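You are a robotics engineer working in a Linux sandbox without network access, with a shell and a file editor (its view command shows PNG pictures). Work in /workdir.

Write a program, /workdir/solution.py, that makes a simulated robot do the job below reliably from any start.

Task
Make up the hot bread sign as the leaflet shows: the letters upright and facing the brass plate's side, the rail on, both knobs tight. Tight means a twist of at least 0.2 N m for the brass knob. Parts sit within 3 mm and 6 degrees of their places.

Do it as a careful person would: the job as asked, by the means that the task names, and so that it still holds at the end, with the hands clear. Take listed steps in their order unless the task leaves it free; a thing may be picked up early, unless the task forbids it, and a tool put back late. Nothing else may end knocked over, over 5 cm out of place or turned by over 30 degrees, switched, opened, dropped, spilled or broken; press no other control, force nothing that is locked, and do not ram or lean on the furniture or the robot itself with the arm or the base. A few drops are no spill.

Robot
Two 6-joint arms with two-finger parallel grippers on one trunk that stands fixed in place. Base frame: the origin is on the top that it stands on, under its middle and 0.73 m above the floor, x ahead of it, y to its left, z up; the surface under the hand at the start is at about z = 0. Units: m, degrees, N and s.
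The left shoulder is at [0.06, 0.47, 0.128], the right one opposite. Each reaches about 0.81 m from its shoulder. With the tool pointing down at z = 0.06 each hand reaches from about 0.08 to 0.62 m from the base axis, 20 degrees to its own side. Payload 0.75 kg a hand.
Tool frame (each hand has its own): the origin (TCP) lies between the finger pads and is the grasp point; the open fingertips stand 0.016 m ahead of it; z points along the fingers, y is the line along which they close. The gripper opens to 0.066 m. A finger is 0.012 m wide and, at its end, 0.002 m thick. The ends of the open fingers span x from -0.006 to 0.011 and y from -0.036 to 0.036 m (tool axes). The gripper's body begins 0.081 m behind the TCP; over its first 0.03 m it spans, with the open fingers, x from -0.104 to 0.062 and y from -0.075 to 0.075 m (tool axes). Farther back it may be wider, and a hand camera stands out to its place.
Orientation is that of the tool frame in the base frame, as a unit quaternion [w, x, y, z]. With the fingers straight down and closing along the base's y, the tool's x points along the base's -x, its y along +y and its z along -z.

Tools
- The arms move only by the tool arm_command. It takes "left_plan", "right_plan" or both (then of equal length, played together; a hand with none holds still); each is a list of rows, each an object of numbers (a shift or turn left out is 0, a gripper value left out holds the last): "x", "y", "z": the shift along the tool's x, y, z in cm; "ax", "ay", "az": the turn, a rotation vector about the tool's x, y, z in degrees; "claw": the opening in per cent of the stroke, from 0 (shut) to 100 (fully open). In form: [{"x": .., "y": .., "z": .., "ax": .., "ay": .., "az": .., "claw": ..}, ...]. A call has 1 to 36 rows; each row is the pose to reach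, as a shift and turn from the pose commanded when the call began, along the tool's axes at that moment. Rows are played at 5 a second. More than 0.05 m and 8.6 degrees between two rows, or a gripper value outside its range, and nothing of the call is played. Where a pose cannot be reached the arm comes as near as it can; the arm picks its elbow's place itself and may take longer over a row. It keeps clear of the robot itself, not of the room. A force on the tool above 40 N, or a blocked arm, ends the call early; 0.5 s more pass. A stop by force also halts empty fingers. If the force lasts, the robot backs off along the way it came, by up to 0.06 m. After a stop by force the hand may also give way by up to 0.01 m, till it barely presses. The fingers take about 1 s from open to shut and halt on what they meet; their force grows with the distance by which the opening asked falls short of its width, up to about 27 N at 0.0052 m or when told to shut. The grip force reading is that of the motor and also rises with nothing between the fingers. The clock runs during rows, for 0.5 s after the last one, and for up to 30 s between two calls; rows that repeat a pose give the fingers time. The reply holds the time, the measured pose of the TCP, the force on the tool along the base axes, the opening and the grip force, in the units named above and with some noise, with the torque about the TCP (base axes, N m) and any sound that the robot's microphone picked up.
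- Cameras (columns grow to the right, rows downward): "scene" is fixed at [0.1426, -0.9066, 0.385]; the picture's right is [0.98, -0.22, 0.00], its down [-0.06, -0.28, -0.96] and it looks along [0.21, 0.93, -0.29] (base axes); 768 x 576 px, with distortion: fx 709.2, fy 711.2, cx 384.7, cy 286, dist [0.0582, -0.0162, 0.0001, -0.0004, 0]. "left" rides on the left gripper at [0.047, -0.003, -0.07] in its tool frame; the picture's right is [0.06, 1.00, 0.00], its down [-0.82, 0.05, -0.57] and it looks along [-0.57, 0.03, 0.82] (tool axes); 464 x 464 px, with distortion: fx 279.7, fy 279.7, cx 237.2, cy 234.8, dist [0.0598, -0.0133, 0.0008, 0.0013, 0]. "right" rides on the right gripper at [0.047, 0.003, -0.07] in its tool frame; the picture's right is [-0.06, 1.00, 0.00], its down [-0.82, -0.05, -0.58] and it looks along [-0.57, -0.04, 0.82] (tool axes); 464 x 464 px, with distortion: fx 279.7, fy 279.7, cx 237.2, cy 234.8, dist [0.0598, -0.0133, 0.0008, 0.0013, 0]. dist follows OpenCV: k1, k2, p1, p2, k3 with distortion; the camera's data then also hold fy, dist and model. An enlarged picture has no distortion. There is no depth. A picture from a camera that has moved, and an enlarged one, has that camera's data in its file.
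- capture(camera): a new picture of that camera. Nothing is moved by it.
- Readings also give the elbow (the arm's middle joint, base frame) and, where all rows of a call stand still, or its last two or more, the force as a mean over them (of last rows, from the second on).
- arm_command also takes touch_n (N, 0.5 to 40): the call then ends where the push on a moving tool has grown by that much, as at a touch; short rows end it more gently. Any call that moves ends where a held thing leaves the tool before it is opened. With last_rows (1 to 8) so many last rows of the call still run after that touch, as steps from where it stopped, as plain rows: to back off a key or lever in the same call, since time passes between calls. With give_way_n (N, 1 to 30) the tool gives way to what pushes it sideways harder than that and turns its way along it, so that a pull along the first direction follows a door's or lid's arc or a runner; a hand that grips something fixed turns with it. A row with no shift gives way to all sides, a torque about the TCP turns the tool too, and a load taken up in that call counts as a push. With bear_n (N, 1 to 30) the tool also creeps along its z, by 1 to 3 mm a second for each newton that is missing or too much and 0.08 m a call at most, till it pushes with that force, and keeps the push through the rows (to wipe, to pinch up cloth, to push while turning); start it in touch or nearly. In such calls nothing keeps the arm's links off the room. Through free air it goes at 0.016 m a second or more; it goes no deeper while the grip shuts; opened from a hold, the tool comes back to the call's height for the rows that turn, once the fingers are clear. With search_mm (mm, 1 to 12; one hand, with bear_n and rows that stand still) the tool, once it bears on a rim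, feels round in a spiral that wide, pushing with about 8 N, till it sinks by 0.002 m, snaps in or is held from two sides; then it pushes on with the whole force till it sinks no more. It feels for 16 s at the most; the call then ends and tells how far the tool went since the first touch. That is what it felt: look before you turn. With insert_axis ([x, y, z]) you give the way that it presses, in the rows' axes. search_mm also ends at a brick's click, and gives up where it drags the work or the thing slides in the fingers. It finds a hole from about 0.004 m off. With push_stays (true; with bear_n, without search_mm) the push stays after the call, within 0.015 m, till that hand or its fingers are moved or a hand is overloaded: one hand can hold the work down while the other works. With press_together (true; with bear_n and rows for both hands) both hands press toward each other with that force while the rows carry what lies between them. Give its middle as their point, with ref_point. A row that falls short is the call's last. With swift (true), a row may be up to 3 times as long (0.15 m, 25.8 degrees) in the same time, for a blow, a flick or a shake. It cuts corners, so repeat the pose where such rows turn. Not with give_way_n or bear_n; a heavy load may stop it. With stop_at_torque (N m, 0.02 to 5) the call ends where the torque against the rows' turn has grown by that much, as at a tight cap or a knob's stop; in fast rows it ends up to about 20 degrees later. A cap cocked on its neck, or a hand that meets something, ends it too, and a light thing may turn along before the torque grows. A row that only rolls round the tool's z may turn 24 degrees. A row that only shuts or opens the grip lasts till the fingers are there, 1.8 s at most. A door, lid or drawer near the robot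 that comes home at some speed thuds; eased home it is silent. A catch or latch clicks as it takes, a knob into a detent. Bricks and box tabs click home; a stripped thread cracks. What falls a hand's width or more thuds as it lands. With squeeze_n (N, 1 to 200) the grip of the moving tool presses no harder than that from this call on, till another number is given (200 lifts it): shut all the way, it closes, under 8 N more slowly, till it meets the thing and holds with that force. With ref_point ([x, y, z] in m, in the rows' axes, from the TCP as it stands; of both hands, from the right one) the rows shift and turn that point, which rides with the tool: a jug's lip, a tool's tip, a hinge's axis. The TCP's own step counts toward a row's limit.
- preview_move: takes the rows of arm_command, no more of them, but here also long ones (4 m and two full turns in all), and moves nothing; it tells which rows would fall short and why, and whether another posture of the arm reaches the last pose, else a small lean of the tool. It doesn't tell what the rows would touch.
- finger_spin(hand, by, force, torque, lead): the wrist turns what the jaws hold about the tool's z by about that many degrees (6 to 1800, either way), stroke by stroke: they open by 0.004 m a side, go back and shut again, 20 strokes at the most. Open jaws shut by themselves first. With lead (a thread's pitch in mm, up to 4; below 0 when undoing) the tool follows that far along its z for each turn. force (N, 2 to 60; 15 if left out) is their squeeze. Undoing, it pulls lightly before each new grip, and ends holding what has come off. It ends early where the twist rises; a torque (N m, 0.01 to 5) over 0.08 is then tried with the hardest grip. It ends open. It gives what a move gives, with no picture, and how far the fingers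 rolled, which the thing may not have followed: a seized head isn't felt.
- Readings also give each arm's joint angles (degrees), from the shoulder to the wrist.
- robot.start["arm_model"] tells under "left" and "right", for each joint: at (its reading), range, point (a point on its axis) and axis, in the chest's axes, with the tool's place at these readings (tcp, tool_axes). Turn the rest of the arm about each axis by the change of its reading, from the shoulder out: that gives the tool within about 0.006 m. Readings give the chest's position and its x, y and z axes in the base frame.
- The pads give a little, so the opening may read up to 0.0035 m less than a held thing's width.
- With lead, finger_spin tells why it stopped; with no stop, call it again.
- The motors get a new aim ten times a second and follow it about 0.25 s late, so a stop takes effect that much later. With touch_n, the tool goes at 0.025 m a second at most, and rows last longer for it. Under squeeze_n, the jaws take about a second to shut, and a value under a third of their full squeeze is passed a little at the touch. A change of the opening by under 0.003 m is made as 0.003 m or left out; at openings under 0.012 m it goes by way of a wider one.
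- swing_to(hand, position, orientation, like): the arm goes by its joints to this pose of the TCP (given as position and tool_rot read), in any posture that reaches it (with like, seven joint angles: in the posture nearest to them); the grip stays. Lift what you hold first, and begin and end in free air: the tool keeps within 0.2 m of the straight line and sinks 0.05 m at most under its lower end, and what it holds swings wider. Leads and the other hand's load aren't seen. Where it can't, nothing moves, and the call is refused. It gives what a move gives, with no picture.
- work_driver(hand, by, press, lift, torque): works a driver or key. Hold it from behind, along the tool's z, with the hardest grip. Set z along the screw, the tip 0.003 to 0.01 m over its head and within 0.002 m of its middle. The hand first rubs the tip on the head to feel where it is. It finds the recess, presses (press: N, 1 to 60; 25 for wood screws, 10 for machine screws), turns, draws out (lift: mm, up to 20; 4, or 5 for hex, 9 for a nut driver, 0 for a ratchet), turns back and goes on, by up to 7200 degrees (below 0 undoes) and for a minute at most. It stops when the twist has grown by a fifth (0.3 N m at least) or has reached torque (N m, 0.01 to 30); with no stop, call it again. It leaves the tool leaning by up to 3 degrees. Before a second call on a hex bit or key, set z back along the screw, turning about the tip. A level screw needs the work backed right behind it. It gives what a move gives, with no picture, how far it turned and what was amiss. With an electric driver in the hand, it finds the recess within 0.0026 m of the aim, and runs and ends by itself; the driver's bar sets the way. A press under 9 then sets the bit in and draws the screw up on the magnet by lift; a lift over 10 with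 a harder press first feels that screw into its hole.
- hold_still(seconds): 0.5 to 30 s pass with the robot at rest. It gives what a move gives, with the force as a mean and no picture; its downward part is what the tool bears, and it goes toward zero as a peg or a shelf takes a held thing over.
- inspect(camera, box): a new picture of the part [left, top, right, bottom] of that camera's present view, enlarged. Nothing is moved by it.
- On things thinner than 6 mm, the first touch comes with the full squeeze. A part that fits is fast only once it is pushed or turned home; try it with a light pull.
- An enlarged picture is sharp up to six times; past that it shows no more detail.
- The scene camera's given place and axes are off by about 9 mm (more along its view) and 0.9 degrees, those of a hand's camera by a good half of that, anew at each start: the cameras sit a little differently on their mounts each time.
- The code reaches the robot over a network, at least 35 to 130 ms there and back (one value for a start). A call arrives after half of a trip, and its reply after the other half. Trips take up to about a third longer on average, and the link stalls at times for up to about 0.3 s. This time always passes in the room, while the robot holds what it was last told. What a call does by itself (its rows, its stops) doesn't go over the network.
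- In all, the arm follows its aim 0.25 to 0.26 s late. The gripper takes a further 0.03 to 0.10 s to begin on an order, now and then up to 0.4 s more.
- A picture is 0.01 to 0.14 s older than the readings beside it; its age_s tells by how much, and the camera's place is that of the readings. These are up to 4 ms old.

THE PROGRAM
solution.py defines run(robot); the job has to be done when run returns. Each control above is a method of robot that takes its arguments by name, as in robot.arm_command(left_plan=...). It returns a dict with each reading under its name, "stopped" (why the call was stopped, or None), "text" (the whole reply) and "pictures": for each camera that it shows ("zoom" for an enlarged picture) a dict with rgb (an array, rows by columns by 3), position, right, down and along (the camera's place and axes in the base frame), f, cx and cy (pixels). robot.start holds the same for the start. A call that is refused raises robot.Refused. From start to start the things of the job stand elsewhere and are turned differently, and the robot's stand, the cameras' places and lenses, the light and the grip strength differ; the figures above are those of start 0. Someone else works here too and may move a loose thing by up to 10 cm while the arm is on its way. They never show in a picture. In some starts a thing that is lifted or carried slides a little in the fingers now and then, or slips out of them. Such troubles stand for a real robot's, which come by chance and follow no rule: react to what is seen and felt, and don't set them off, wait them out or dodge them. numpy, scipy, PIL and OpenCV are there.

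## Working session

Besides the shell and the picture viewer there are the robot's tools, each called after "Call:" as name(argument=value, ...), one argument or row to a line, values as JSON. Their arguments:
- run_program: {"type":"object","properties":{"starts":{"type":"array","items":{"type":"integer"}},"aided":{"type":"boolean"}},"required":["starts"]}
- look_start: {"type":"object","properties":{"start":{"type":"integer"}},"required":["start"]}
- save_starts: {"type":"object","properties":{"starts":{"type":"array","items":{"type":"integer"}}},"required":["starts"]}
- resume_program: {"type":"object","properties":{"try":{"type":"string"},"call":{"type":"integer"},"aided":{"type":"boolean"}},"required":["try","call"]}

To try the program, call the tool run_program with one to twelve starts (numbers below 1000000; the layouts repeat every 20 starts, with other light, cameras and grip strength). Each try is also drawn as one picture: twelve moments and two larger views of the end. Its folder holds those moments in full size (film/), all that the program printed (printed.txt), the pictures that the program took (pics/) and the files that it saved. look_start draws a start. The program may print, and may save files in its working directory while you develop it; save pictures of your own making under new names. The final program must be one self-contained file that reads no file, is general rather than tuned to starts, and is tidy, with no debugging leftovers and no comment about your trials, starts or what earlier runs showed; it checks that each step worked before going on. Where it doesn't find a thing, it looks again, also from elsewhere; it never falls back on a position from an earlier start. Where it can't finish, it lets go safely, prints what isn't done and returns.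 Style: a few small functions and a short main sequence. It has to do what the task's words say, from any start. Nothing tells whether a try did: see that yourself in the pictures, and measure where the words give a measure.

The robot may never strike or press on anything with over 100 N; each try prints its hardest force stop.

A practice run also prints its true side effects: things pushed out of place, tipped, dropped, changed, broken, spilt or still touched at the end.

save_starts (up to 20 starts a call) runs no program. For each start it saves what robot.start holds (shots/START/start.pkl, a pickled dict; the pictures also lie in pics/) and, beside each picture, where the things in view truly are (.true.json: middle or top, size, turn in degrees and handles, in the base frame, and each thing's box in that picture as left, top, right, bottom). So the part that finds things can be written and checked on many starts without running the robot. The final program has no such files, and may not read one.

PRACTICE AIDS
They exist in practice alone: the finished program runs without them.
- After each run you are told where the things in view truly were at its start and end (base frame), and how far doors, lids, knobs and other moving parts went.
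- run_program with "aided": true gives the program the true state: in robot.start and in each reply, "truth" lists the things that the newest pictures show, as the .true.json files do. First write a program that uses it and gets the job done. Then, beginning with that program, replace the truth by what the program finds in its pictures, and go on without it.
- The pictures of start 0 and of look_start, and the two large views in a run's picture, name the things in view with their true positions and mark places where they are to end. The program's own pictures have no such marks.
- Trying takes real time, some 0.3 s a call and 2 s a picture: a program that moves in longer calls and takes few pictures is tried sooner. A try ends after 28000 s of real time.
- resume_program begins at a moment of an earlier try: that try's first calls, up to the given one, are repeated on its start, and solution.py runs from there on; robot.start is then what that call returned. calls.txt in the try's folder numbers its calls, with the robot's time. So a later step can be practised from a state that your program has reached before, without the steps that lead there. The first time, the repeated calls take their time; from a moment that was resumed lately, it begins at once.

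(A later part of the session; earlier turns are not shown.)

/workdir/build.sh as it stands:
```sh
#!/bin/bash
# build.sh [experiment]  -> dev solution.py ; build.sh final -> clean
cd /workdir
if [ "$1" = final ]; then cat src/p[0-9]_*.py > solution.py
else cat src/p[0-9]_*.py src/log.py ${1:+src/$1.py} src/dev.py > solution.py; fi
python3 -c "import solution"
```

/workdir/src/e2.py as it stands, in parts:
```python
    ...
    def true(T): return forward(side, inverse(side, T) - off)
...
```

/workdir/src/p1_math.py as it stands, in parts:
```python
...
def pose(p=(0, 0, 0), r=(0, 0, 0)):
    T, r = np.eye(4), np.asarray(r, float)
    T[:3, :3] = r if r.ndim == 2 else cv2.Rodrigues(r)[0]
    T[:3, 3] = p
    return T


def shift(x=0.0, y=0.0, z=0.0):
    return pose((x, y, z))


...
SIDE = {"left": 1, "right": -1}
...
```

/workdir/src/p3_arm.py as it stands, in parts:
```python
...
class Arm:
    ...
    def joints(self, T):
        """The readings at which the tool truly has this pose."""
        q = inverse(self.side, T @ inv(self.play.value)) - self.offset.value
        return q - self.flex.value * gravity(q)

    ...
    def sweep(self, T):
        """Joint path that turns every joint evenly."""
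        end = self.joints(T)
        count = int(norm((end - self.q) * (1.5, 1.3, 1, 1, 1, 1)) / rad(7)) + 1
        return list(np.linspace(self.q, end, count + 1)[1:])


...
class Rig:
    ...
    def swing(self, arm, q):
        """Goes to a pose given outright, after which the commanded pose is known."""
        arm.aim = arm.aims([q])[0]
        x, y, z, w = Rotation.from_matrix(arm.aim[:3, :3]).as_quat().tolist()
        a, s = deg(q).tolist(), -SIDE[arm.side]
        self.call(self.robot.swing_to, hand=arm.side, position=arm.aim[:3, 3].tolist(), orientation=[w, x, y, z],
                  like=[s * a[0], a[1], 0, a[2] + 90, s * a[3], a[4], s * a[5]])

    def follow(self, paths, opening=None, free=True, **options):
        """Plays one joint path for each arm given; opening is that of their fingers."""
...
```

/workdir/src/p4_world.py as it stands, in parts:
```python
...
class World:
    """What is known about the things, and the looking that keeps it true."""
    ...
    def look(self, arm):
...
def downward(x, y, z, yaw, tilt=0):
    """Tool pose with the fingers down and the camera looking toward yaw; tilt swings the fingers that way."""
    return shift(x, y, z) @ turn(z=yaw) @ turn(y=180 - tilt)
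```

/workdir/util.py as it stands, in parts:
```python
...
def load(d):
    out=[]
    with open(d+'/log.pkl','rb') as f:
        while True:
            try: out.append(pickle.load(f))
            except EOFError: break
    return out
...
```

```bash
cd /workdir && cat src/p3_arm.py src/p4_world.py src/log.py src/dev.py src/e3.py util.py
```

```text
# ---------------------------------------------------------------- arms

STROKE = 0.066
PLAY = spread(0.5, 0.15)


class Arm:
    """One arm: where its tool truly is, and which aims take it to a wanted pose."""

    def __init__(self, side, belief):
        self.side, self.belief = side, belief
        self.offset, self.flex = Unknown(np.zeros(6)), Unknown(np.zeros(6))
        self.play, self.mount = Unknown(np.eye(4)), Unknown(np.eye(4))
        belief.loosen(self.offset, np.diag(rad([1.3, 1.0, 1.3, 2.5, 2.5, 3.5]) ** 2))
        belief.loosen(self.flex, np.diag(rad([0.01, 0.08, 0.2, 0.5, 0.5, 0.01]) ** 2))
        belief.loosen(self.play, PLAY)
        belief.loosen(self.mount, spread((3.5, 3.5, 7), 0.4))
        self.q = self.width = self.aim = self.goal = self.lens = None
        self.drive, self.trim = np.zeros(6), np.zeros((2, 6))

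    def pose(self):
        return forward(self.side, self.q + self.offset.value + self.flex.value * gravity(self.q)) @ self.play.value

    def camera(self):
        return self.pose() @ self.lens @ self.mount.value

    def joints(self, T):
        """The readings at which the tool truly has this pose."""
        q = inverse(self.side, T @ inv(self.play.value)) - self.offset.value
        return q - self.flex.value * gravity(q)

    def read(self, reply):
        w, x, y, z = reply[self.side + "_tool_rot"]
        q = inverse(self.side, pose(reply[self.side + "_position"], Rotation.from_quat([x, y, z, w]).as_matrix()))
        if self.q is not None:
            self.belief.fade(self.play, np.exp(-norm(q - self.q) / 0.5), PLAY)
        self.q, self.width = q, reply[self.side + "_width"]

    def lead(self, q):
        """How far the aim has to lie beyond q to make up for sag and for friction."""
        load = gravity(q)
        sag = rad([0, 0.17, 0.45, 0, 0, 0]) + rad([0, 0.195, 0, 0.5, 0.8, 0]) * load
        friction = rad([0.13, 0.58, 0.4, 0.14, 0.18, 0.22]) + rad([0, 0.1, 0, 0, 0, 0]) * np.abs(load)
        return friction * self.drive - sag + self.trim[0] * self.drive.clip(0, 1) + self.trim[1] * (-self.drive).clip(0, 1)

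    def aims(self, path):
        """Poses to command so that the joints follow this path."""
        self.drive, self.goal, out = np.zeros(6), self.q, []
        for q in path:
            self.drive, self.goal = (self.drive + (q - self.goal) / rad(0.08)).clip(-1, 1), q
            out.append(forward(self.side, q + self.lead(q)))
        return out

    def learn(self):
        """Corrects the lead by what the last move through free air fell short."""
        short = (self.goal - self.q).clip(-0.01, 0.01)
        self.trim += 0.5 * short * np.array([self.drive > 0.9, self.drive < -0.9])

    def line(self, T, step):
        """Joint path along a straight line."""
        here = self.pose()
        count = int(max(norm(T[:3, 3] - here[:3, 3]), 0.2 * norm(rotvec(inv(here) @ T))) / step) + 1
        return [self.joints(between(here, T, (k + 1) / count)) for k in range(count)]

    def sweep(self, T):
        """Joint path that turns every joint evenly."""
        end = self.joints(T)
        count = int(norm((end - self.q) * (1.5, 1.3, 1, 1, 1, 1)) / rad(7)) + 1
        return list(np.linspace(self.q, end, count + 1)[1:])


def as_row(D):
    return dict(zip(("x", "y", "z", "ax", "ay", "az"), map(float, [*D[:3, 3] * 100, *deg(rotvec(D))])))


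def subdivided(steps):
    """Puts rows in between so that no hand's row is too long; each step holds one pose for each hand."""
    out = []
    for before, after in zip(steps, steps[1:]):
        moves = [inv(A) @ B for A, B in zip(before, after)]
        count = int(max(max(norm(D[:3, 3]) / 0.049, norm(rotvec(D)) / rad(8.4)) for D in moves)) + 1
        out += [[between(A, B, (k + 1) / count) for A, B in zip(before, after)] for k in range(count)]
    return out


class Rig:
    """Both arms and the calls that move them."""

    def __init__(self, robot, belief):
        self.robot = robot
        self.arms = [Arm(side, belief) for side in SIDE]
        self.call(lambda: robot.start)

    def call(self, control, **arguments):
        self.reply = control(**arguments)
        for arm in self.arms:
            arm.read(self.reply)
        return self.reply

    def swing(self, arm, q):
        """Goes to a pose given outright, after which the commanded pose is known."""
        arm.aim = arm.aims([q])[0]
        x, y, z, w = Rotation.from_matrix(arm.aim[:3, :3]).as_quat().tolist()
        a, s = deg(q).tolist(), -SIDE[arm.side]
        self.call(self.robot.swing_to, hand=arm.side, position=arm.aim[:3, 3].tolist(), orientation=[w, x, y, z],
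                  like=[s * a[0], a[1], 0, a[2] + 90, s * a[3], a[4], s * a[5]])

    def follow(self, paths, opening=None, free=True, **options):
        """Plays one joint path for each arm given; opening is that of their fingers."""
        arms = list(paths)
        count = max(map(len, paths.values()))
        aims = [[arm.aim] + arm.aims(path + path[-1:] * (count - len(path))) for arm, path in paths.items()]
        rows = subdivided(list(zip(*aims)))
        claw = {} if opening is None else {"claw": float(100 * opening / STROKE)}
        for k in range(0, len(rows), 36):
            for i, arm in enumerate(arms):
                options[arm.side + "_plan"] = [as_row(inv(arm.aim) @ row[i]) | claw for row in rows[k:k + 36]]
                arm.aim = rows[k:k + 36][-1][i]
            stopped = self.call(self.robot.arm_command, **options)["stopped"]
            if stopped:
                for arm in arms:
                    self.swing(arm, arm.q)
                raise Trouble(f"the arm was stopped: {stopped}")
        if free:
            for arm in arms:
                arm.learn()

    def move(self, goals, step=0.02, **options):
        self.follow({arm: arm.line(T, step) for arm, T in goals.items()}, **options)

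    def settle(self, goals, point=(0, 0, 0), within=(0.5, 0.5, 1.5), tries=5):
        """Moves until a point of each tool is within so many mm of its goal along the table's axes."""
        for _ in range(tries):
            off = {arm: T for arm, T in goals.items()
                   if norm((apply(arm.pose(), point) - apply(T, point)) / MM / within) > 1}
            if not off:
                return
            self.move(off, step=0.008)

    def grip(self, arms, opening, **options):
        self.follow({arm: [arm.q] * 4 for arm in arms}, opening, free=False, **options)


# ---------------------------------------------------------------- the things on the table

class Thing:
    """A part, placed on the table (no holder), in another part or in a hand."""

    def __init__(self, name, shape):
        self.name, self.shape, self.holder, self.place = name, shape, None, Unknown(None)

    def pose(self):
        return self.holder.pose() @ self.place.value if self.holder else self.place.value

    def rides_on(self, other):
        return self is other or isinstance(self.holder, Thing) and self.holder.rides_on(other)


def hidden(points, eye, low, high):
    """Whether a box stands between each point and the eye."""
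    rays = eye - points + 1e-12
    a, b = (low - points) / rays, (high - points) / rays
    enter, leave = np.minimum(a, b).max(1), np.maximum(a, b).min(1)
    return (enter < leave) & (leave > 0) & (enter < 1)


class World:
    """What is known about the things, and the looking that keeps it true."""

    def __init__(self, robot):
        self.belief = Belief()
        self.rig = Rig(robot, self.belief)
        self.things = []

    def put(self, thing, holder, place, cov=None):
        """Notes a thing's place; cov is in its holder's axes, and without it the place counts as exact."""
        self.belief.fix(thing.place)
        thing.holder, thing.place.value = holder, place
        if thing not in self.things:
            self.things.append(thing)
        if cov is not None:
            self.doubt(thing, cov)

    def doubt(self, thing, cov):
        R = block_diag(*[thing.place.value[:3, :3]] * 2)
        self.belief.loosen(thing.place, R.T @ cov @ R)

    def look(self, arm):
        view = View(self.rig.robot.capture(camera=arm.side)["pictures"][arm.side])
        view.arm = arm
        if arm.lens is None:
            arm.lens = inv(forward(arm.side, arm.q)) @ view.reading
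            self.observe(view, lambda: inv(arm.lens @ arm.mount.value), lambda T: finger_edges(arm.width), 0.5)
        arm.q = inverse(arm.side, view.reading @ inv(arm.lens))
        for s in (-1, 1):
            view.cover(inv(arm.lens @ arm.mount.value), finger_corners(arm.width, s), 3)
        return view

    def outline(self, thing, T):
        """The edge samples of a thing and of what sits in it that a camera sees, in the thing's frame."""
        eye, out = inv(T)[:3, 3], []
        frames = {other: inv(thing.pose()) @ other.pose() for other in self.things}
        for part in (other for other in self.things if other.rides_on(thing)):
            E = part.shape.edges.copy()
            E[:, :15] = (E[:, :15].reshape(-1, 3) @ frames[part][:3, :3].T).reshape(-1, 15)
            E[:, POINT] += frames[part][:3, 3]
            a, b = (((eye - E[:, POINT]) * E[:, face]).sum(1) > 0 for face in (FACE_A, FACE_B))
            out.append(E[a != b])
        E = np.vstack(out)
        for other, frame in frames.items():
            for low, high in other.shape.boxes:
                points = apply(inv(frame), E[:, POINT])
                on_it = ((points > low - 0.6 * MM) & (points < high + 0.6 * MM)).all(1)
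                E = E[on_it | ~hidden(points, apply(inv(frame), eye), low - 0.5 * MM, high + 0.5 * MM)]
        return E

    def observe(self, view, model, outline, least):
        J = self.belief.slope(model)
        fitted, share, information = view.search(outline, model(), J @ self.belief.cov @ J.T + 1e-12 * np.eye(6))
        if share >= least:
            self.belief.correct(model, J, fitted, information)
        return share

    def sees(self, view, thing, least=0.4):
        """Fits a thing in a fresh picture, and takes the fit over if enough of its outline is there."""
        return self.observe(view, lambda: inv(view.arm.camera()) @ thing.pose(),
                            lambda T: self.outline(thing, T), least) >= least


def downward(x, y, z, yaw, tilt=0):
    """Tool pose with the fingers down and the camera looking toward yaw; tilt swings the fingers that way."""
    return shift(x, y, z) @ turn(z=yaw) @ turn(y=180 - tilt)
import pickle, time as _time
class Logged:
    def __init__(s, robot):
        s.r = robot; s.start = robot.start; s.Refused = robot.Refused; s.n = 0
        s.f = open('log.pkl', 'wb'); s.put('start', {}, robot.start)
    def put(s, name, kw, r):
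        q = dict(r); q['pictures'] = {c: {k: (v if k != 'rgb' else cv2.imencode('.png', v)[1]) for k, v in p.items()} for c, p in r.get('pictures', {}).items()}
        pickle.dump((s.n, name, kw, q), s.f); s.f.flush()
    def note(s, name, **kw):
        pickle.dump((s.n, name, kw, {}), s.f); s.f.flush()
    def __getattr__(s, name):
        def call(**kw):
            s.n += 1
            r = getattr(s.r, name)(**kw)
            s.put(name, kw, r)
            return r
        return call


# DEV ----------------------------------------------------------------
import os, sys
np.set_printoptions(precision=2, suppress=True, linewidth=200)
DEV = dict(robot=None, k=0, name='fingers', out='.', f=None)
def say(*a):
    if DEV['f'] is None: DEV['f'] = open(DEV['out'] + '/dev.txt', 'w')
    print(DEV['robot'].n, *a, file=DEV['f'], flush=True)
def fmt(T): return f"{(T[:3, 3] * 1000).round(1)} {Rotation.from_matrix(T[:3, :3]).as_euler('xyz', True).round(1)}"
def overlay(view, T, E, T0=None, k=2):
    img = cv2.resize((255 * (view.rgb[:, :, ::-1] / 255).clip(0, 1) ** 0.7).astype(np.uint8), None, fx=k, fy=k, interpolation=cv2.INTER_CUBIC)
    cs = cv2.findContours(cv2.resize(view.clear, None, fx=k, fy=k), cv2.RETR_LIST, cv2.CHAIN_APPROX_SIMPLE)[0]
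    cv2.drawContours(img, cs, -1, (255, 128, 0), 1)
    px = view.project(T, E[:, :3]); ok = view.shows(px)
    if ok.sum() > 1:
        h, n, w = view.match(T, E[ok], 2); good = (w > .3) & (norm(h - px[ok], axis=1) < 1.2)
        for (u, v), g in zip((px[ok] + 0.5) * k - 0.5, good): cv2.circle(img, (int(round(u)), int(round(v))), 1, (0, 255, 0) if g else (0, 0, 255), -1)
    return img
_search = View.search
def search(self, outline, prior, cov):
    t = _time.time(); T, share, H = _search(self, outline, prior, cov)
    x = untwist(T @ inv(prior)); DEV['k'] += 1
    DEV['last'] = f"#{DEV['k']} share {share:.2f} chi {np.sqrt(x @ inv(cov) @ x):.1f} d {fmt(inv(prior) @ T)} {_time.time() - t:.1f}s"
    cv2.imwrite(f"{DEV['out']}/f{DEV['k']:03d}.jpg", overlay(self, T, outline(T)), [1, 80])
    if DEV['name'] == 'fingers': say('fit', DEV['last'])
    return T, share, H
View.search = search
_sees = World.sees
def sees(self, view, thing, *a, **k):
    DEV['name'] = thing.name; DEV['last'] = ''; r = _sees(self, view, thing, *a, **k); DEV['name'] = 'fingers'
    say(view.arm.side[0], 'sees' if r else 'MISSES', thing.name, DEV['last'], '->', fmt(thing.place.value))
    return r
World.sees = sees
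_call = Rig.call
def call(self, control, **k):
    r = _call(self, control, **k)
    extra = {a: b for a, b in r.items() if not a.startswith(('left_', 'right_', 'chest', 'left joints', 'right joints')) and a not in ('t', 'text', 'pictures', 'truth', 'arm_model') and b is not None}
    if extra: say('REPLY', extra)
    return r
Rig.call = call
def calib(arm): say('calib', arm.side, deg(arm.offset.value), deg(arm.flex.value), fmt(arm.mount.value), 'play', fmt(arm.play.value), 'trim', deg(arm.trim).ravel())
_run = run
def run(robot):
    DEV['robot'] = robot if hasattr(type(robot), 'replay') else Logged(robot)
    _run(DEV['robot'])
TRUTH = {0: ((.291, 0, -84), (.261, -.345, -85), (.277, .342, -67)), 14: ((.293, -.025, -90), (.26, -.412, -86), (.307, .32, -55))}
def run(robot):
    w = World(robot); rig = w.rig
    t = TRUTH[0 if abs(robot.start['right_position'][0] - .3308) < .002 else 14]
    base, racks = Thing('base', BASE), [Thing('rackL', RACK), Thing('rackR', RACK)]
    flat = spread((10, 10, 0.1), (0.03, 0.03, 2))
    for th, p in zip((base, racks[1], racks[0]), t): w.put(th, None, shift(*p[:2]) @ turn(z=p[2]), flat)
    tiles = {}
    for r in racks:
        for k, s in enumerate(RACK_SEATS):
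            tiles[r, k] = Thing(f'tile{k}', TILE); w.put(tiles[r, k], r, pose(np.array(s) * MM))
    for arm in rig.arms: rig.swing(arm, arm.joints(downward(0.3, 0.45 * SIDE[arm.side], 0.28, 0)))
    for arm, rack in zip(rig.arms, racks):
        s = SIDE[arm.side]
        for T in (downward(0.18, 0.12 * s, 0.27, 0), downward(0.28, 0.24 * s, 0.2, -90 * s), downward(0.29, 0.08 * s, 0.15, -100 * s)):
            rig.follow({arm: arm.sweep(T)}); v = w.look(arm); w.sees(v, base); w.sees(v, rack); calib(arm)
        for k, slot in ((4, 4 - s), (1, 4 - 2 * s), (3, 4 - 3 * s)):
            tile = tiles[rack, k]
            G = downward(0, 0, 0.050, 90 - 90 * s) @ shift(x=-0.003)
            rig.follow({arm: arm.sweep(shift(z=0.09) @ tile.pose() @ G)}, opening=0.03); w.sees(w.look(arm), rack)
            rig.move({arm: shift(z=0.03) @ tile.pose() @ G}); w.sees(w.look(arm), rack)
            rig.settle({arm: tile.pose() @ G}); w.sees(w.look(arm), rack)
            rig.settle({arm: tile.pose() @ G}); say('grasp err', fmt(inv(tile.pose() @ G) @ arm.pose()))
            rig.grip([arm], 0); say('width', arm.width)
            w.put(tile, arm, inv(arm.pose()) @ tile.pose(), spread((1, 1, 1), (2, 2, 1)))
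            w.doubt(rack, spread((1, 1, 0), (0, 0, .5)))
            v = w.look(arm); w.sees(v, tile); w.sees(v, rack)
            rig.move({arm: shift(z=0.025) @ arm.pose()}, step=0.005, free=False)
            w.doubt(tile, spread((1, 1, 1), (2, 2, 1))); w.doubt(rack, spread((1, 1, 0), (0, 0, .5)))
            v = w.look(arm); w.sees(v, tile); w.sees(v, rack)
            rig.move({arm: shift(z=0.08) @ arm.pose()})
            goal = lambda h: base.pose() @ shift(SLOT_X[slot] * MM, 0, (BASE_TOP + h) * MM) @ inv(tile.place.value)
            err = lambda: fmt(inv(base.pose() @ shift(SLOT_X[slot] * MM, 0, BASE_TOP * MM)) @ tile.pose())
            rig.follow({arm: arm.sweep(goal(90))})
            w.doubt(tile, spread((1, 1, 1), (2, 2, 1)))
            for h in (20, 4, 3):
                rig.settle({arm: goal(h)}, tile.place.value[:3, 3], tries=1 if h > 10 else 5)
                v = w.look(arm); w.sees(v, base); w.sees(v, tile); say('hover', err())
            for h in (-3, -8, -13, -16, -19):
                rig.move({arm: goal(h)}, step=0.003, free=False); say('down', h, err(), rig.reply[arm.side + '_force'])
            w.doubt(tile, spread((1, 1, 1), (2, 2, 1))); w.doubt(base, spread((1, 1, 0), (0, 0, .3)))
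            v = w.look(arm); w.sees(v, base); w.sees(v, tile); say('in', err())
            rig.grip([arm], 0.03)
            rig.move({arm: shift(z=0.04) @ arm.pose()})
            w.put(tile, base, shift(SLOT_X[slot] * MM, 0, SLOT_FLOOR * MM), spread((.3, .3, 4), (1, 1, 1)))
            v = w.look(arm); w.sees(v, tile); w.sees(v, base); w.belief.fix(tile.place); calib(arm)
            rig.move({arm: shift(z=0.06) @ arm.pose()})
        rig.follow({arm: arm.sweep(downward(0.3, 0.45 * s, 0.28, 0))})
import pickle,glob,cv2,numpy as np
np.set_printoptions(precision=2,suppress=True,linewidth=200)
def load(d):
    out=[]
    with open(d+'/log.pkl','rb') as f:
        while True:
            try: out.append(pickle.load(f))
            except EOFError: break
    return out
def pic(e,c=None):
    r=e[3]; p=dict(r['pictures'][c or list(r['pictures'])[0]]); p['rgb']=cv2.imdecode(p['rgb'],1)
    return p
```

View /workdir/start0/pics/000_scene.png

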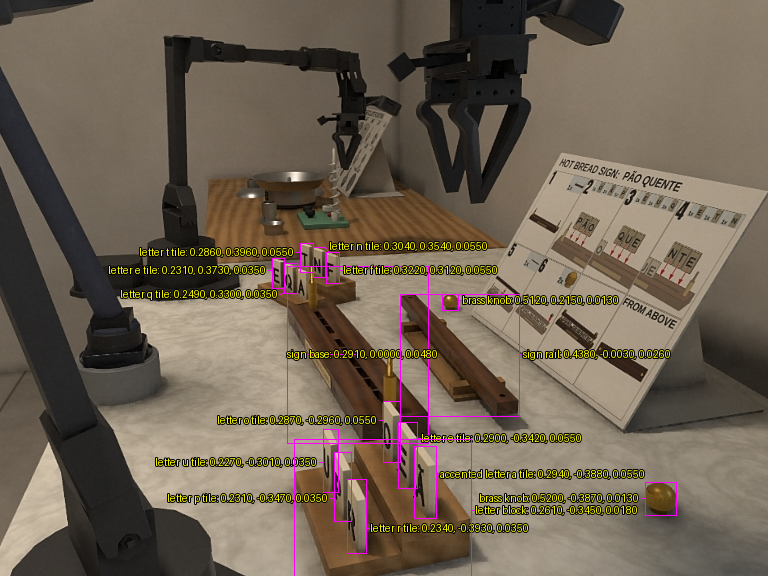

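```bash
cd /workdir && rm -f fit004.pkl; ls runs/* | head -60; ls shots/0 shots/0/pics; cat shots/0/pics/*scene.true.json | head -c 3000; cat mont.py; cat geo.py
```

```text
runs/002_start1:
pics

runs/003_start0:
base.png
calls.txt
film
film.png
knob.png
leaf.png
leaf1.png
leaf2.png
leaf3.png
pics
post.png
printed.txt
rail.png
solution.py

runs/004_start0:
calls.txt
film
film.png
log.pkl
pics
printed.txt
solution.py

runs/005_start0:
calls.txt
film
film.png
log.pkl
pics
printed.txt
solution.py

runs/006_start0:
calls.txt
dev.txt
f001.jpg
f002.jpg
f003.jpg
f004.jpg
f005.jpg
f006.jpg
f007.jpg
f008.jpg
f009.jpg
f010.jpg
f011.jpg
f012.jpg
f013.jpg
f014.jpg
f015.jpg
f016.jpg
f017.jpg
f018.jpg
f019.jpg
f020.jpg
shots/0:
pics
start.pkl

shots/0/pics:
000_left.json
000_left.png
000_left.true.json
000_right.json
000_right.png
000_right.true.json
000_scene.json
000_scene.png
000_scene.true.json
{"time_s": 0.0, "things": [{"name": "sign base", "centre": [0.291, 0.0, 0.048], "size": [0.424, 0.076, 0.096], "yaw": -84.0, "tilt": 0, "foot_top_z": [0.0, 0.097], "box": [287, 266, 428, 443]}, {"name": "letter e tile", "centre": [0.231, 0.373, 0.035], "size": [0.032, 0.009, 0.058], "yaw": -67.0, "tilt": 0, "foot_top_z": [0.006, 0.064], "box": [272, 258, 284, 288]}, {"name": "letter q tile", "centre": [0.249, 0.33, 0.035], "size": [0.032, 0.009, 0.058], "yaw": -67.0, "tilt": 0, "foot_top_z": [0.006, 0.064], "box": [284, 263, 297, 293]}, {"name": "letter t tile", "centre": [0.286, 0.396, 0.055], "size": [0.032, 0.009, 0.058], "yaw": -67.0, "tilt": 0, "foot_top_z": [0.026, 0.084], "box": [300, 243, 313, 272]}, {"name": "letter n tile", "centre": [0.304, 0.354, 0.055], "size": [0.032, 0.009, 0.058], "yaw": -67.0, "tilt": 0, "foot_top_z": [0.026, 0.084], "box": [313, 247, 325, 277]}, {"name":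 "letter u tile", "centre": [0.227, -0.301, 0.035], "size": [0.032, 0.009, 0.058], "yaw": -85.0, "tilt": 0, "foot_top_z": [0.006, 0.064], "box": [323, 429, 338, 492]}, {"name": "letter p tile", "centre": [0.231, -0.347, 0.035], "size": [0.032, 0.009, 0.058], "yaw": -85.0, "tilt": 0, "foot_top_z": [0.006, 0.064], "box": [334, 452, 351, 521]}, {"name": "letter o tile", "centre": [0.287, -0.296, 0.055], "size": [0.032, 0.009, 0.058], "yaw": -85.0, "tilt": 0, "foot_top_z": [0.026, 0.084], "box": [383, 401, 400, 462]}, {"name": "letter e tile", "centre": [0.29, -0.342, 0.055], "size": [0.032, 0.009, 0.058], "yaw": -85.0, "tilt": 0, "foot_top_z": [0.026, 0.084], "box": [398, 422, 417, 488]}, {"name": "accented letter a tile", "centre": [0.294, -0.388, 0.055], "size": [0.032, 0.009, 0.058], "yaw": -85.0, "tilt": 0, "foot_top_z": [0.026, 0.084], "box": [414, 446, 436, 518]}, {"name": "sign rail", "centre": [0.438, -0.003, 0.026], "size": [0.416, 0.026, 0.016], "yaw": -89.0, "tilt": 0, "foot_top_z": [0.018, 0.034], "box": [400, 294, 519, 416]}, {"name": "brass knob", "centre": [0.512, 0.215, 0.013], "size": [0.026, 0.026, 0.026], "yaw": -165.0, "tilt": 0, "foot_top_z": [0.0, 0.026], "box": [442, 294, 458, 310]}, {"name": "brass knob", "centre": [0.52, -0.387, 0.013], "size": [0.026, 0.026, 0.026], "yaw": -123.0, "tilt": 0, "foot_top_z": [0.0, 0.026], "box": [645, 482, 676, 515]}, {"name": "letter r tile", "centre": [0.234, -0.393, 0.035], "size": [0.032, 0.009, 0.058], "yaw": -85.0, "tilt": 0, "foot_top_z": [0.006, 0.064], "box": [347, 479, 366, 553]}, {"name": "letter block", "centre": [0.261, -0.345, 0.018], "size": [0.148, 0.12, 0.036], "yaw": -85.0, "tilt": 0, "foot_top_z": [0.0, 0.036], "box": [294, 439, 471, 578]}, {"name": "letter f tile", "centre": [0.322, 0.312, 0.055],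 "size": [0.032, 0.009, 0.058], "yaw": -67.0, "tilt": 0, "foot_top_z": [0.026, 0.084], "box": [326, 252, 339, 283]}]}import sys,cv2,numpy as np
def mont(files,out,cols,scale=1.0,label=True):
    ims=[cv2.imread(f) if isinstance(f,str) else f for f in files]
    h=max(i.shape[0] for i in ims); w=max(i.shape[1] for i in ims)
    rows=(len(ims)+cols-1)//cols
    M=np.zeros((rows*h,cols*w,3),np.uint8)
    for k,i in enumerate(ims):
        r,c=divmod(k,cols); M[r*h:r*h+i.shape[0],c*w:c*w+i.shape[1]]=i
        if label and isinstance(files[k],str): cv2.putText(M,files[k].split('/')[-1][:-4],(c*w+4,r*h+int(14/scale)),0,0.45/scale,(0,255,255),1+(scale<0.7))
    if scale!=1: M=cv2.resize(M,None,fx=scale,fy=scale,interpolation=cv2.INTER_AREA if scale<1 else cv2.INTER_CUBIC)
    cv2.imwrite(out,M)
if __name__=='__main__':
    mont(sys.argv[3:],'/workdir/pics/m.png',int(sys.argv[1]),float(sys.argv[2]))
import sys,json; sys.path.insert(0,'src')
import vis0
from vis0 import *; from util import *; from mont import mont
from scipy.sparse import lil_matrix
def nseg(a,b,out,pol,n,trim=.08):
    a,b=np.array(a,float),np.array(b,float); s=np.linspace(trim,1-trim,n)[:,None]
    return np.hstack([a+s*(b-a),np.tile([*((b-a)/norm(b-a)),*out,pol],(n,1))])
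def ring(c,r,pol,n=16):
    a=np.arange(n)*2*np.pi/n; o=np.c_[np.cos(a),np.sin(a),0*a]
    return np.c_[c+r*o,-o[:,1],o[:,0],0*a,o,0*a+pol]
def geofit(groups,G,free,model,keep,reaches=(5,4,3,3,2,2),prior=None):
    """groups: list of [views, T]"""
    for reach in reaches:
        n=len(free); N=n+6*len(groups); H=np.eye(N)*1e2; H[:n,:n]=np.eye(n)*1e5; b=np.zeros(N); rs=[]
        for gi,(vs,T) in enumerate(groups):
          for v in vs:
            eye=inv(T)[:3,3]; E=model(eye,G); P=apply(T,E[:,:3]); ok=(P[:,2]>.02)&v.shows(v.project(P))&keep(E,eye,G)
            if ok.sum()<3: continue
            rc=reach*(2 if v.f[0]>800 else 1)
            hit,nn,w=match(v,T,E[ok],rc)
            res=lambda T,E:((v.project(apply(T,E[ok,:3]))-hit)*nn).sum(1)
            r=res(T,E); J=[(res(T,model(eye,{**G,k:G[k]+1e-7}))-r)/1e-7 for k in free]+[(res(pose(d[:3],d[3:])@T,E)-r)/1e-6 for d in np.eye(6)*1e-6]
            J=np.array(J).T; w=w/(1+(r/(.4*rc))**2)**2; ix=np.r_[0:n,n+6*gi:n+6*gi+6]
            H[np.ix_(ix,ix)]+=(J.T*w)@J; b[ix]+=J.T@(w*r); rs.append(np.sqrt((w*r*r).sum()/w.sum()))
        d=-np.linalg.solve(H,b); sd=np.sqrt(np.diag(inv(H)))*.4
        for k,x in zip(free,d): G[k]+=x
        for gi,g in enumerate(groups): x=d[n+6*gi:n+6*gi+6]; g[1]=pose(x[:3],x[3:])@g[1]
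    print(round(np.mean(rs),3),' '.join(f'{k}={G[k]*1000:.2f}({s*1000:.2f})' for k,s in zip(free,sd)))
```

```bash
cd /workdir && python3 mont.py 2 0.8 runs/003_start0/{knob,rail,post,leaf}.png; ls runs/004_start0/pics | head -80 | tr '\n' ' '; cat src/e1.py; python3 - <<'E'
import json,glob
for s in range(20):
    th={}
    for f in glob.glob(f'shots/{s}/pics/*.true.json'):
        for t in json.load(open(f))['things']: th[(t['name'],tuple(t['centre']))]=t
    print(s,sorted(set(k[0] for k in th if 'tile' not in k[0])))
E
```

```text
000_left.json 000_left.png 000_right.json 000_right.png 000_scene.json 000_scene.png 002_right.json 002_right.png 006_right.json 006_right.png 009_right.json 009_right.png 013_right.json 013_right.png 016_right.json 016_right.png 020_right.json 020_right.png 023_right.json 023_right.png 027_right.json 027_right.png 030_right.json 030_right.png 034_right.json 034_right.png 037_right.json 037_right.png 041_right.json 041_right.png 044_right.json 044_right.png 048_right.json 048_right.png 051_right.json 051_right.png 055_right.json 055_right.png 058_right.json 058_right.png 062_right.json 062_right.png 066_right.json 066_right.png 069_right.json 069_right.png 073_right.json 073_right.png 076_right.json 076_right.png 080_right.json 080_right.png 083_left.json 083_left.png 087_left.json 087_left.png 090_left.json 090_left.png 094_left.json 094_left.png 097_left.json 097_left.png 101_left.json 101_left.png 105_left.json 105_left.png 108_left.json 108_left.png 112_left.json 112_left.png 115_left.json 115_left.png 119_left.json 119_left.png 122_left.json 122_left.png 126_left.json 126_left.png 129_left.json 129_left.png def swing(robot, side, T):
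    x, y, z, w = Rotation.from_matrix(T[:3, :3]).as_quat()
    r = robot.swing_to(hand=side, position=T[:3, 3].tolist(), orientation=[w, x, y, z], like=as_read(side, inverse(side, T)))
    robot.note('cmd', side=side, T=T)
    return r
def rows(A, Ts):
    out = []
    for T in Ts:
        D = inv(A) @ T
        out.append(dict(zip(("x", "y", "z", "ax", "ay", "az"), map(float, [*(D[:3, 3] * 100), *deg(rotvec(D))]))))
    return out
def line(A, B, step=0.03, ang=7):
    D = inv(A) @ B; r = rotvec(D)
    n = int(max(norm(D[:3, 3]) / step, deg(norm(r)) / ang)) + 1
    return [A @ pose(D[:3, 3] * k / n, r * k / n) for k in range(1, n + 1)]
def run(robot):
    robot = Logged(robot)
    rng = np.random.default_rng(0)
    for side in ('right', 'left'):
        s = SIDE[side]
        C = down(0.3, 0.3 * s, 0.22, -90 * s)
        r = swing(robot, side, C); print(r['text'])
        robot.capture(camera=side)
        for k in range(22):
            while True:
                y = s * rng.uniform(-0.05, 0.28)
                T = down(0.29 - 0.1 * y + rng.uniform(-0.03, 0.03), y, rng.uniform(0.13, 0.22), -90 * s + rng.uniform(-50, 50) * (k % 2), rng.uniform(-15, 20)) @ turn(x=rng.uniform(-10, 10))
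                if k in (0, 1): T = down(0.29 - 0.005 * s, s * 0.05, 0.13 - 0.06 * k, -90 * s + 6)
                if k == 2: T = down(0.29 - 0.005 * s, s * 0.05, 0.14, -90 * s + 6)
                q = inverse(side, T)
                if q is not None and q[2] > rad(-60): break
            r = robot.arm_command(**{side + '_plan': rows(C, line(C, T) + [T, T])})
            C = T; robot.note('cmd', side=side, T=T)
            if r['stopped']: print(r['text'])
            robot.hold_still(seconds=0.5)
            robot.capture(camera=side)
        swing(robot, side, down(0.3, 0.45 * s, 0.25, 0))
0 ['brass knob', 'letter block', 'sign base', 'sign rail']
1 ['brass knob', 'letter block', 'sign base', 'sign rail']
2 ['brass knob', 'leaflet', 'letter block', 'rail rest', 'sign base', 'sign rail']
3 ['brass knob', 'leaflet', 'letter block', 'sign base', 'sign rail']
4 ['brass knob', 'letter block', 'rail rest', 'sign base', 'sign rail']
5 ['brass knob', 'letter block', 'rail rest', 'sign base', 'sign rail']
6 ['brass knob', 'letter block', 'rail rest', 'sign base', 'sign rail']
7 ['brass knob', 'letter block', 'rail rest', 'sign base', 'sign rail']
8 ['brass knob', 'letter block', 'rail rest', 'sign base', 'sign rail']
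9 ['brass knob', 'letter block', 'sign base', 'sign rail']
10 ['brass knob', 'letter block', 'sign base', 'sign rail']
11 ['brass knob', 'leaflet', 'letter block', 'rail rest', 'sign base', 'sign rail']
12 ['brass knob', 'leaflet', 'letter block', 'rail rest', 'sign base', 'sign rail']
13 ['brass knob', 'letter block', 'rail rest', 'sign base', 'sign rail']
14 ['brass knob', 'letter block', 'sign base', 'sign rail']
15 ['brass knob', 'letter block', 'sign base', 'sign rail']
16 ['brass knob', 'letter block', 'rail rest', 'sign base', 'sign rail']
17 ['brass knob', 'leaflet', 'letter block', 'rail rest', 'sign base', 'sign rail']
18 ['brass knob', 'letter block', 'rail rest', 'sign base', 'sign rail']
19 ['brass knob', 'letter block', 'rail rest', 'sign base', 'sign rail']
```

View /workdir/pics/m.png

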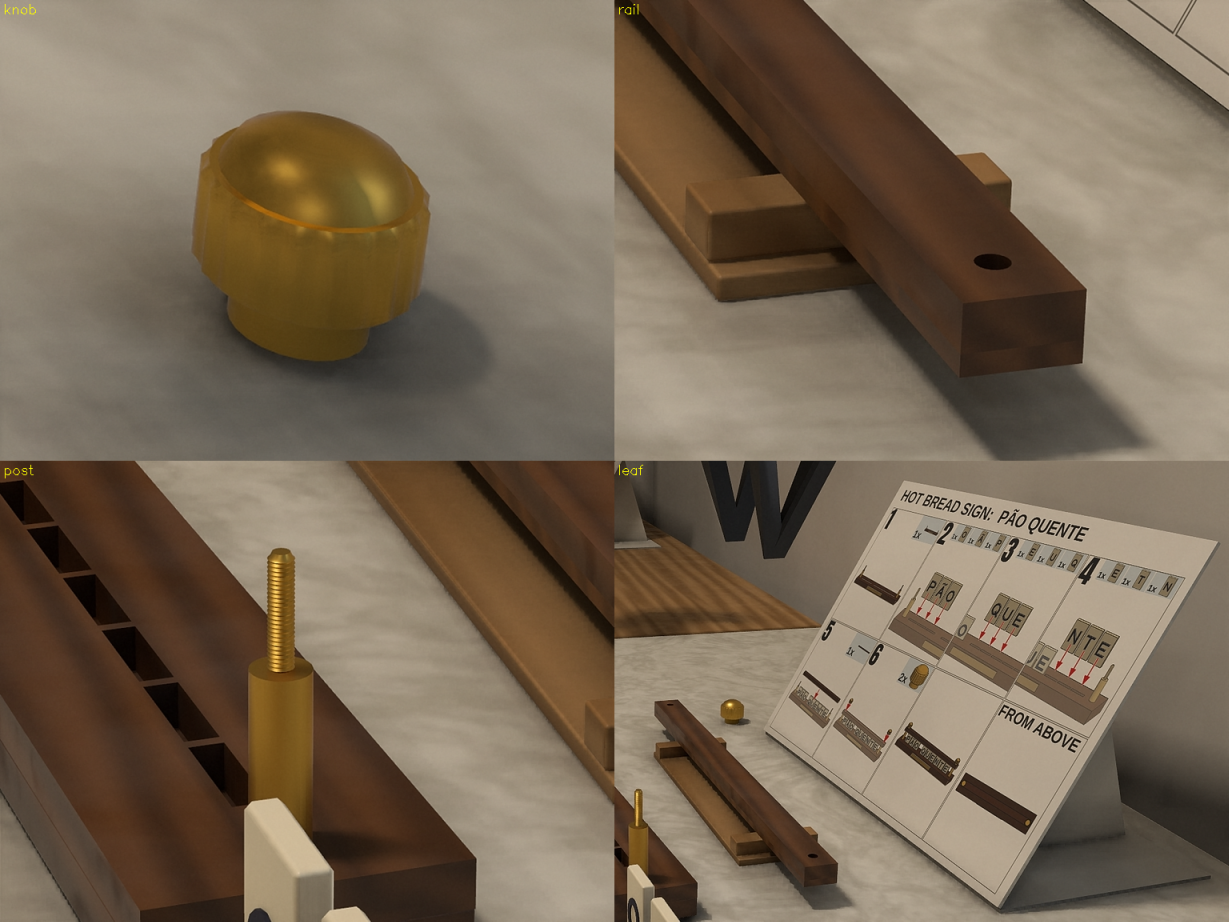

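```bash
cd /workdir && python3 - <<'E'
import pickle,numpy as np
for s in range(20):
    r=pickle.load(open(f'shots/{s}/start.pkl','rb'))
    print(s,np.round(r['left_position'],2),np.round(r['right_position'],2),np.round(r['left_joint angles']) if 'left_joint angles' in r else [k for k in r])
E
python3 mont.py 5 0.36 $(for s in $(seq 0 19); do echo shots/$s/pics/000_scene.png; done)
```

```text
0 [0.4  0.61 0.21] [ 0.33 -0.37  0.31] [-22.   2.   0.  90.  -0.  89. -22.]
1 [0.37 0.66 0.21] [ 0.31 -0.18  0.28] [-31.   2.   0.  91.  -0.  89. -31.]
2 [0.35 0.06 0.22] [ 0.33 -0.26  0.26] [ 55.  32.   0.  45.   0. 104.  55.]
3 [0.37 0.2  0.22] [ 0.34 -0.11  0.22] [41. 11.  0. 78.  0. 92. 41.]
4 [0.35 0.05 0.22] [ 0.34 -0.29  0.27] [ 55.  38.   0.  35.   0. 108.  55.]
5 [0.35 0.04 0.22] [ 0.29 -0.21  0.28] [ 56.  40.   0.  30.   0. 110.  56.]
6 [0.29 0.02 0.22] [ 0.31 -0.35  0.31] [ 63.  36.   0.  38.   0. 107.  63.]
7 [0.34 0.11 0.22] [ 0.31 -0.17  0.22] [52. 20.  0. 64.  0. 96. 52.]
8 [0.36 0.21 0.22] [ 0.32 -0.15  0.22] [41.  8.  0. 81.  0. 91. 41.]
9 [0.4  0.61 0.21] [ 0.31 -0.28  0.26] [-23.   2.   0.  91.  -0.  89. -23.]
10 [0.37 0.66 0.21] [ 0.33 -0.26  0.26] [-31.   2.   0.  91.  -0.  88. -31.]
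11 [0.36 0.21 0.22] [ 0.34 -0.1   0.22] [41.  9.  0. 80.  0. 92. 41.]
12 [0.29 0.01 0.22] [ 0.27 -0.23  0.31] [ 64.  39.   0.  32.   0. 109.  64.]
13 [0.29 0.05 0.27] [ 0.35 -0.36  0.26] [ 62.  30.   0.  39.   0. 112.  62.]
14 [0.4  0.61 0.2 ] [ 0.35 -0.39  0.3 ] [-23.   2.   0.  92.   0.  88. -23.]
15 [0.4 0.6 0.2] [ 0.34 -0.41  0.27] [-21.   2.   0.  92.  -0.  88. -21.]
16 [0.35 0.08 0.24] [ 0.4  -0.31  0.25] [ 54.  30.   0.  45.   0. 106.  54.]
17 [0.29 0.02 0.22] [ 0.43 -0.32  0.22] [ 63.  35.   0.  40.   0. 106.  63.]
18 [0.35 0.07 0.22] [ 0.36 -0.31  0.26] [ 54.  29.   0.  50.   0. 102.  54.]
19 [0.29 0.01 0.22] [ 0.3  -0.29  0.33] [ 63.  36.   0.  38.   0. 107.  63.]
```

View /workdir/pics/m.png

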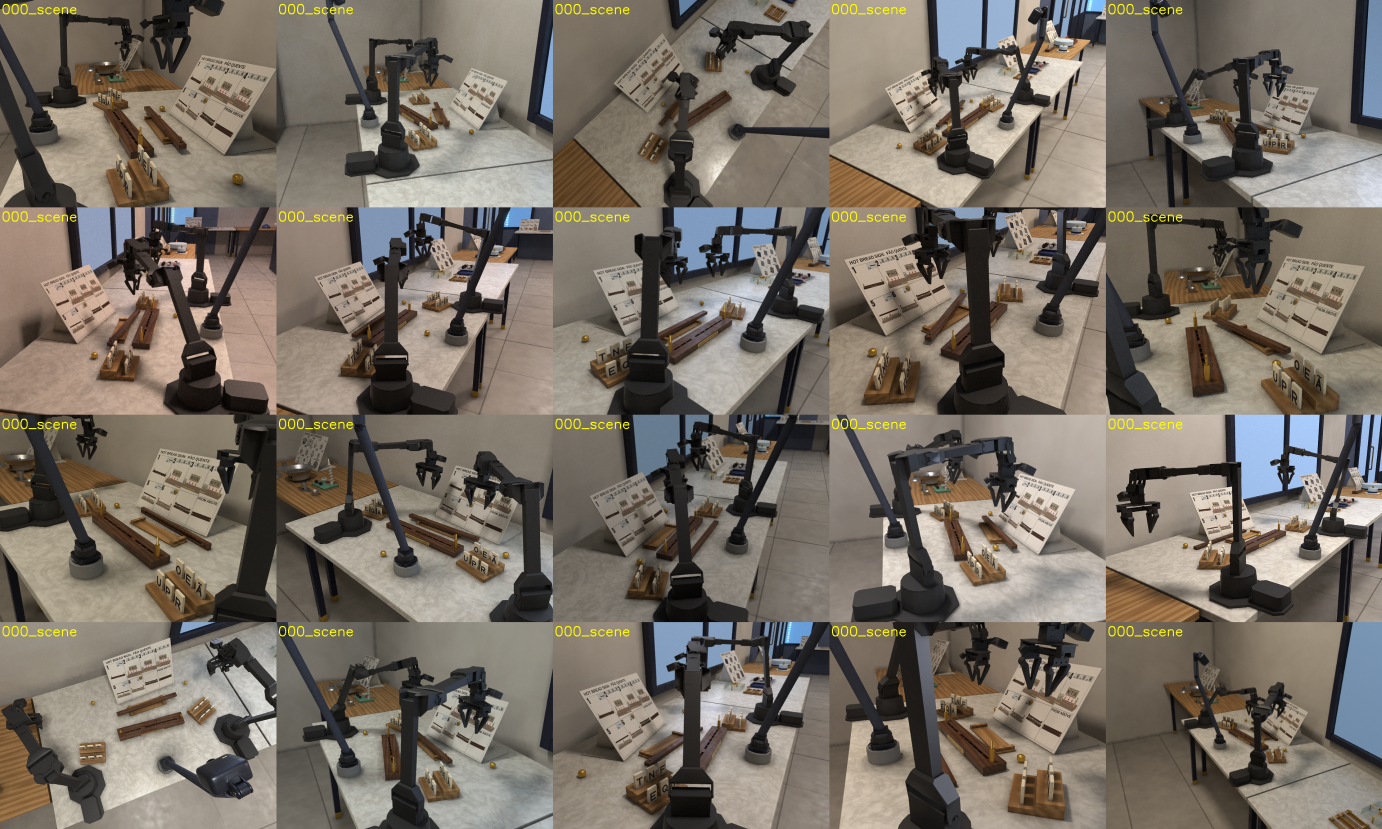

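```bash
cd /workdir && cat > src/e5.py <<'E'
SURVEY = [(0.26, 0.45, 0.30, 5, -15), (0.25, 0.33, 0.30, -35, -15), (0.15, 0.27, 0.30, -75, -15), (0.22, 0.14, 0.30, -5, -15), (0.2, 0.3, 0.22, 10, -10)]
def run(robot):
    w = World(robot); rig = w.rig
    for arm in rig.arms: rig.swing(arm, arm.joints(shift(z=0.02) @ arm.pose()))
    for x, y, z, yaw, tilt in SURVEY:
        rig.follow({arm: arm.sweep(downward(x, y * SIDE[arm.side], z, yaw * SIDE[arm.side], tilt)) for arm in rig.arms})
        for arm in rig.arms: w.look(arm)
E
./build.sh e5
```

```text
(no output)
```

Call:
run_program(
  starts=[20,22],
  aided=true,
)

```text
start 20: the program ran to its end; ended at 15 s after 17 calls; force stops 0; side effects: none; picture: runs/008_start20/film.png
truly, at the start (base frame, m): sign base middle [0.291, 0.0, 0.048], turned -84.0 degrees; letter e tile middle [0.231, 0.373, 0.035], turned -67.0 degrees; letter q tile middle [0.249, 0.33, 0.035], turned -67.0 degrees; letter t tile middle [0.286, 0.396, 0.055], turned -67.0 degrees; letter n tile middle [0.304, 0.354, 0.055], turned -67.0 degrees; letter u tile middle [0.227, -0.301, 0.035], turned -85.0 degrees; letter p tile middle [0.23, -0.347, 0.035], turned -85.0 degrees; letter o tile middle [0.286, -0.296, 0.055], turned -85.0 degrees; letter e tile middle [0.29, -0.342, 0.055], turned -85.0 degrees; accented letter a tile middle [0.294, -0.388, 0.055], turned -85.0 degrees; sign rail middle [0.438, -0.004, 0.026], turned -89.0 degrees; brass knob middle [0.512, 0.215, 0.013], turned -165.0 degrees; brass knob middle [0.52, -0.388, 0.013], turned -123.0 degrees; letter f tile middle [0.322, 0.311, 0.055], turned -67.0 degrees; letter block middle [0.261, -0.345, 0.018], turned -85.0 degrees; letter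 r tile middle [0.234, -0.393, 0.035], turned -85.0 degrees
truly, at the end (base frame, m): sign base middle [0.291, 0.0, 0.048], turned -84.0 degrees; letter e tile middle [0.231, 0.373, 0.035], turned -67.0 degrees; letter q tile middle [0.249, 0.33, 0.035], turned -67.0 degrees; letter t tile middle [0.286, 0.396, 0.055], turned -67.0 degrees; letter n tile middle [0.304, 0.354, 0.055], turned -67.0 degrees; letter u tile middle [0.227, -0.301, 0.035], turned -85.0 degrees; letter p tile middle [0.23, -0.347, 0.035], turned -85.0 degrees; letter o tile middle [0.286, -0.296, 0.055], turned -85.0 degrees; letter e tile middle [0.29, -0.342, 0.055], turned -85.0 degrees; accented letter a tile middle [0.294, -0.388, 0.055], turned -85.0 degrees; sign rail middle [0.438, -0.004, 0.026], turned -89.0 degrees; brass knob middle [0.512, 0.215, 0.013], turned -165.0 degrees; brass knob middle [0.52, -0.388, 0.013], turned -123.0 degrees; letter a tile middle [0.267, 0.288, 0.035], turned -67.0 degrees; letter r tile middle [0.234, -0.393, 0.035], turned -85.0 degrees; letter f tile middle [0.322, 0.311, 0.055], turned -67.0 degrees

start 22: the program ran to its end; ended at 17 s after 17 calls; force stops 0; side effects: none; picture: runs/008_start22/film.png
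truly, at the start (base frame, m): sign base middle [0.25, 0.021, 0.048], turned 73.0 degrees; letter e tile middle [0.307, 0.442, 0.035], turned -79.0 degrees; letter q tile middle [0.316, 0.397, 0.035], turned -79.0 degrees; letter t tile middle [0.366, 0.453, 0.055], turned -79.0 degrees; letter n tile middle [0.375, 0.408, 0.055], turned -79.0 degrees; letter u tile middle [0.376, -0.314, 0.035], turned -53.0 degrees; letter p tile middle [0.403, -0.351, 0.035], turned -53.0 degrees; letter o tile middle [0.424, -0.279, 0.055], turned -53.0 degrees; letter e tile middle [0.451, -0.316, 0.055], turned -53.0 degrees; accented letter a tile middle [0.479, -0.353, 0.055], turned -53.0 degrees; sign rail middle [0.417, 0.07, 0.026], turned -88.0 degrees; brass knob middle [0.497, 0.157, 0.013], turned 89.0 degrees; brass knob middle [0.185, -0.422, 0.013], turned 96.0 degrees; rail rest middle [0.417, 0.07, 0.009], turned -88.0 degrees; letter r tile middle [0.431, -0.388, 0.035], turned -53.0 degrees; letter block middle [0.428, -0.333, 0.018], turned -53.0 degrees
truly, at the end (base frame, m): sign base middle [0.25, 0.021, 0.048], turned 73.0 degrees; letter e tile middle [0.307, 0.442, 0.035], turned -79.0 degrees; letter q tile middle [0.316, 0.397, 0.035], turned -79.0 degrees; letter t tile middle [0.366, 0.453, 0.055], turned -79.0 degrees; letter n tile middle [0.375, 0.408, 0.055], turned -79.0 degrees; letter u tile middle [0.376, -0.314, 0.035], turned -53.0 degrees; letter p tile middle [0.403, -0.351, 0.035], turned -53.0 degrees; letter o tile middle [0.424, -0.279, 0.055], turned -53.0 degrees; letter e tile middle [0.451, -0.316, 0.055], turned -53.0 degrees; accented letter a tile middle [0.479, -0.353, 0.055], turned -53.0 degrees; sign rail middle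 [0.417, 0.07, 0.026], turned -88.0 degrees; brass knob middle [0.497, 0.157, 0.013], turned 89.0 degrees; brass knob middle [0.185, -0.422, 0.013], turned 96.0 degrees; letter a tile middle [0.324, 0.351, 0.035], turned -79.0 degrees; letter f tile middle [0.383, 0.363, 0.055], turned -79.0 degrees; letter block middle [0.346, 0.402, 0.018], turned -79.0 degrees
```

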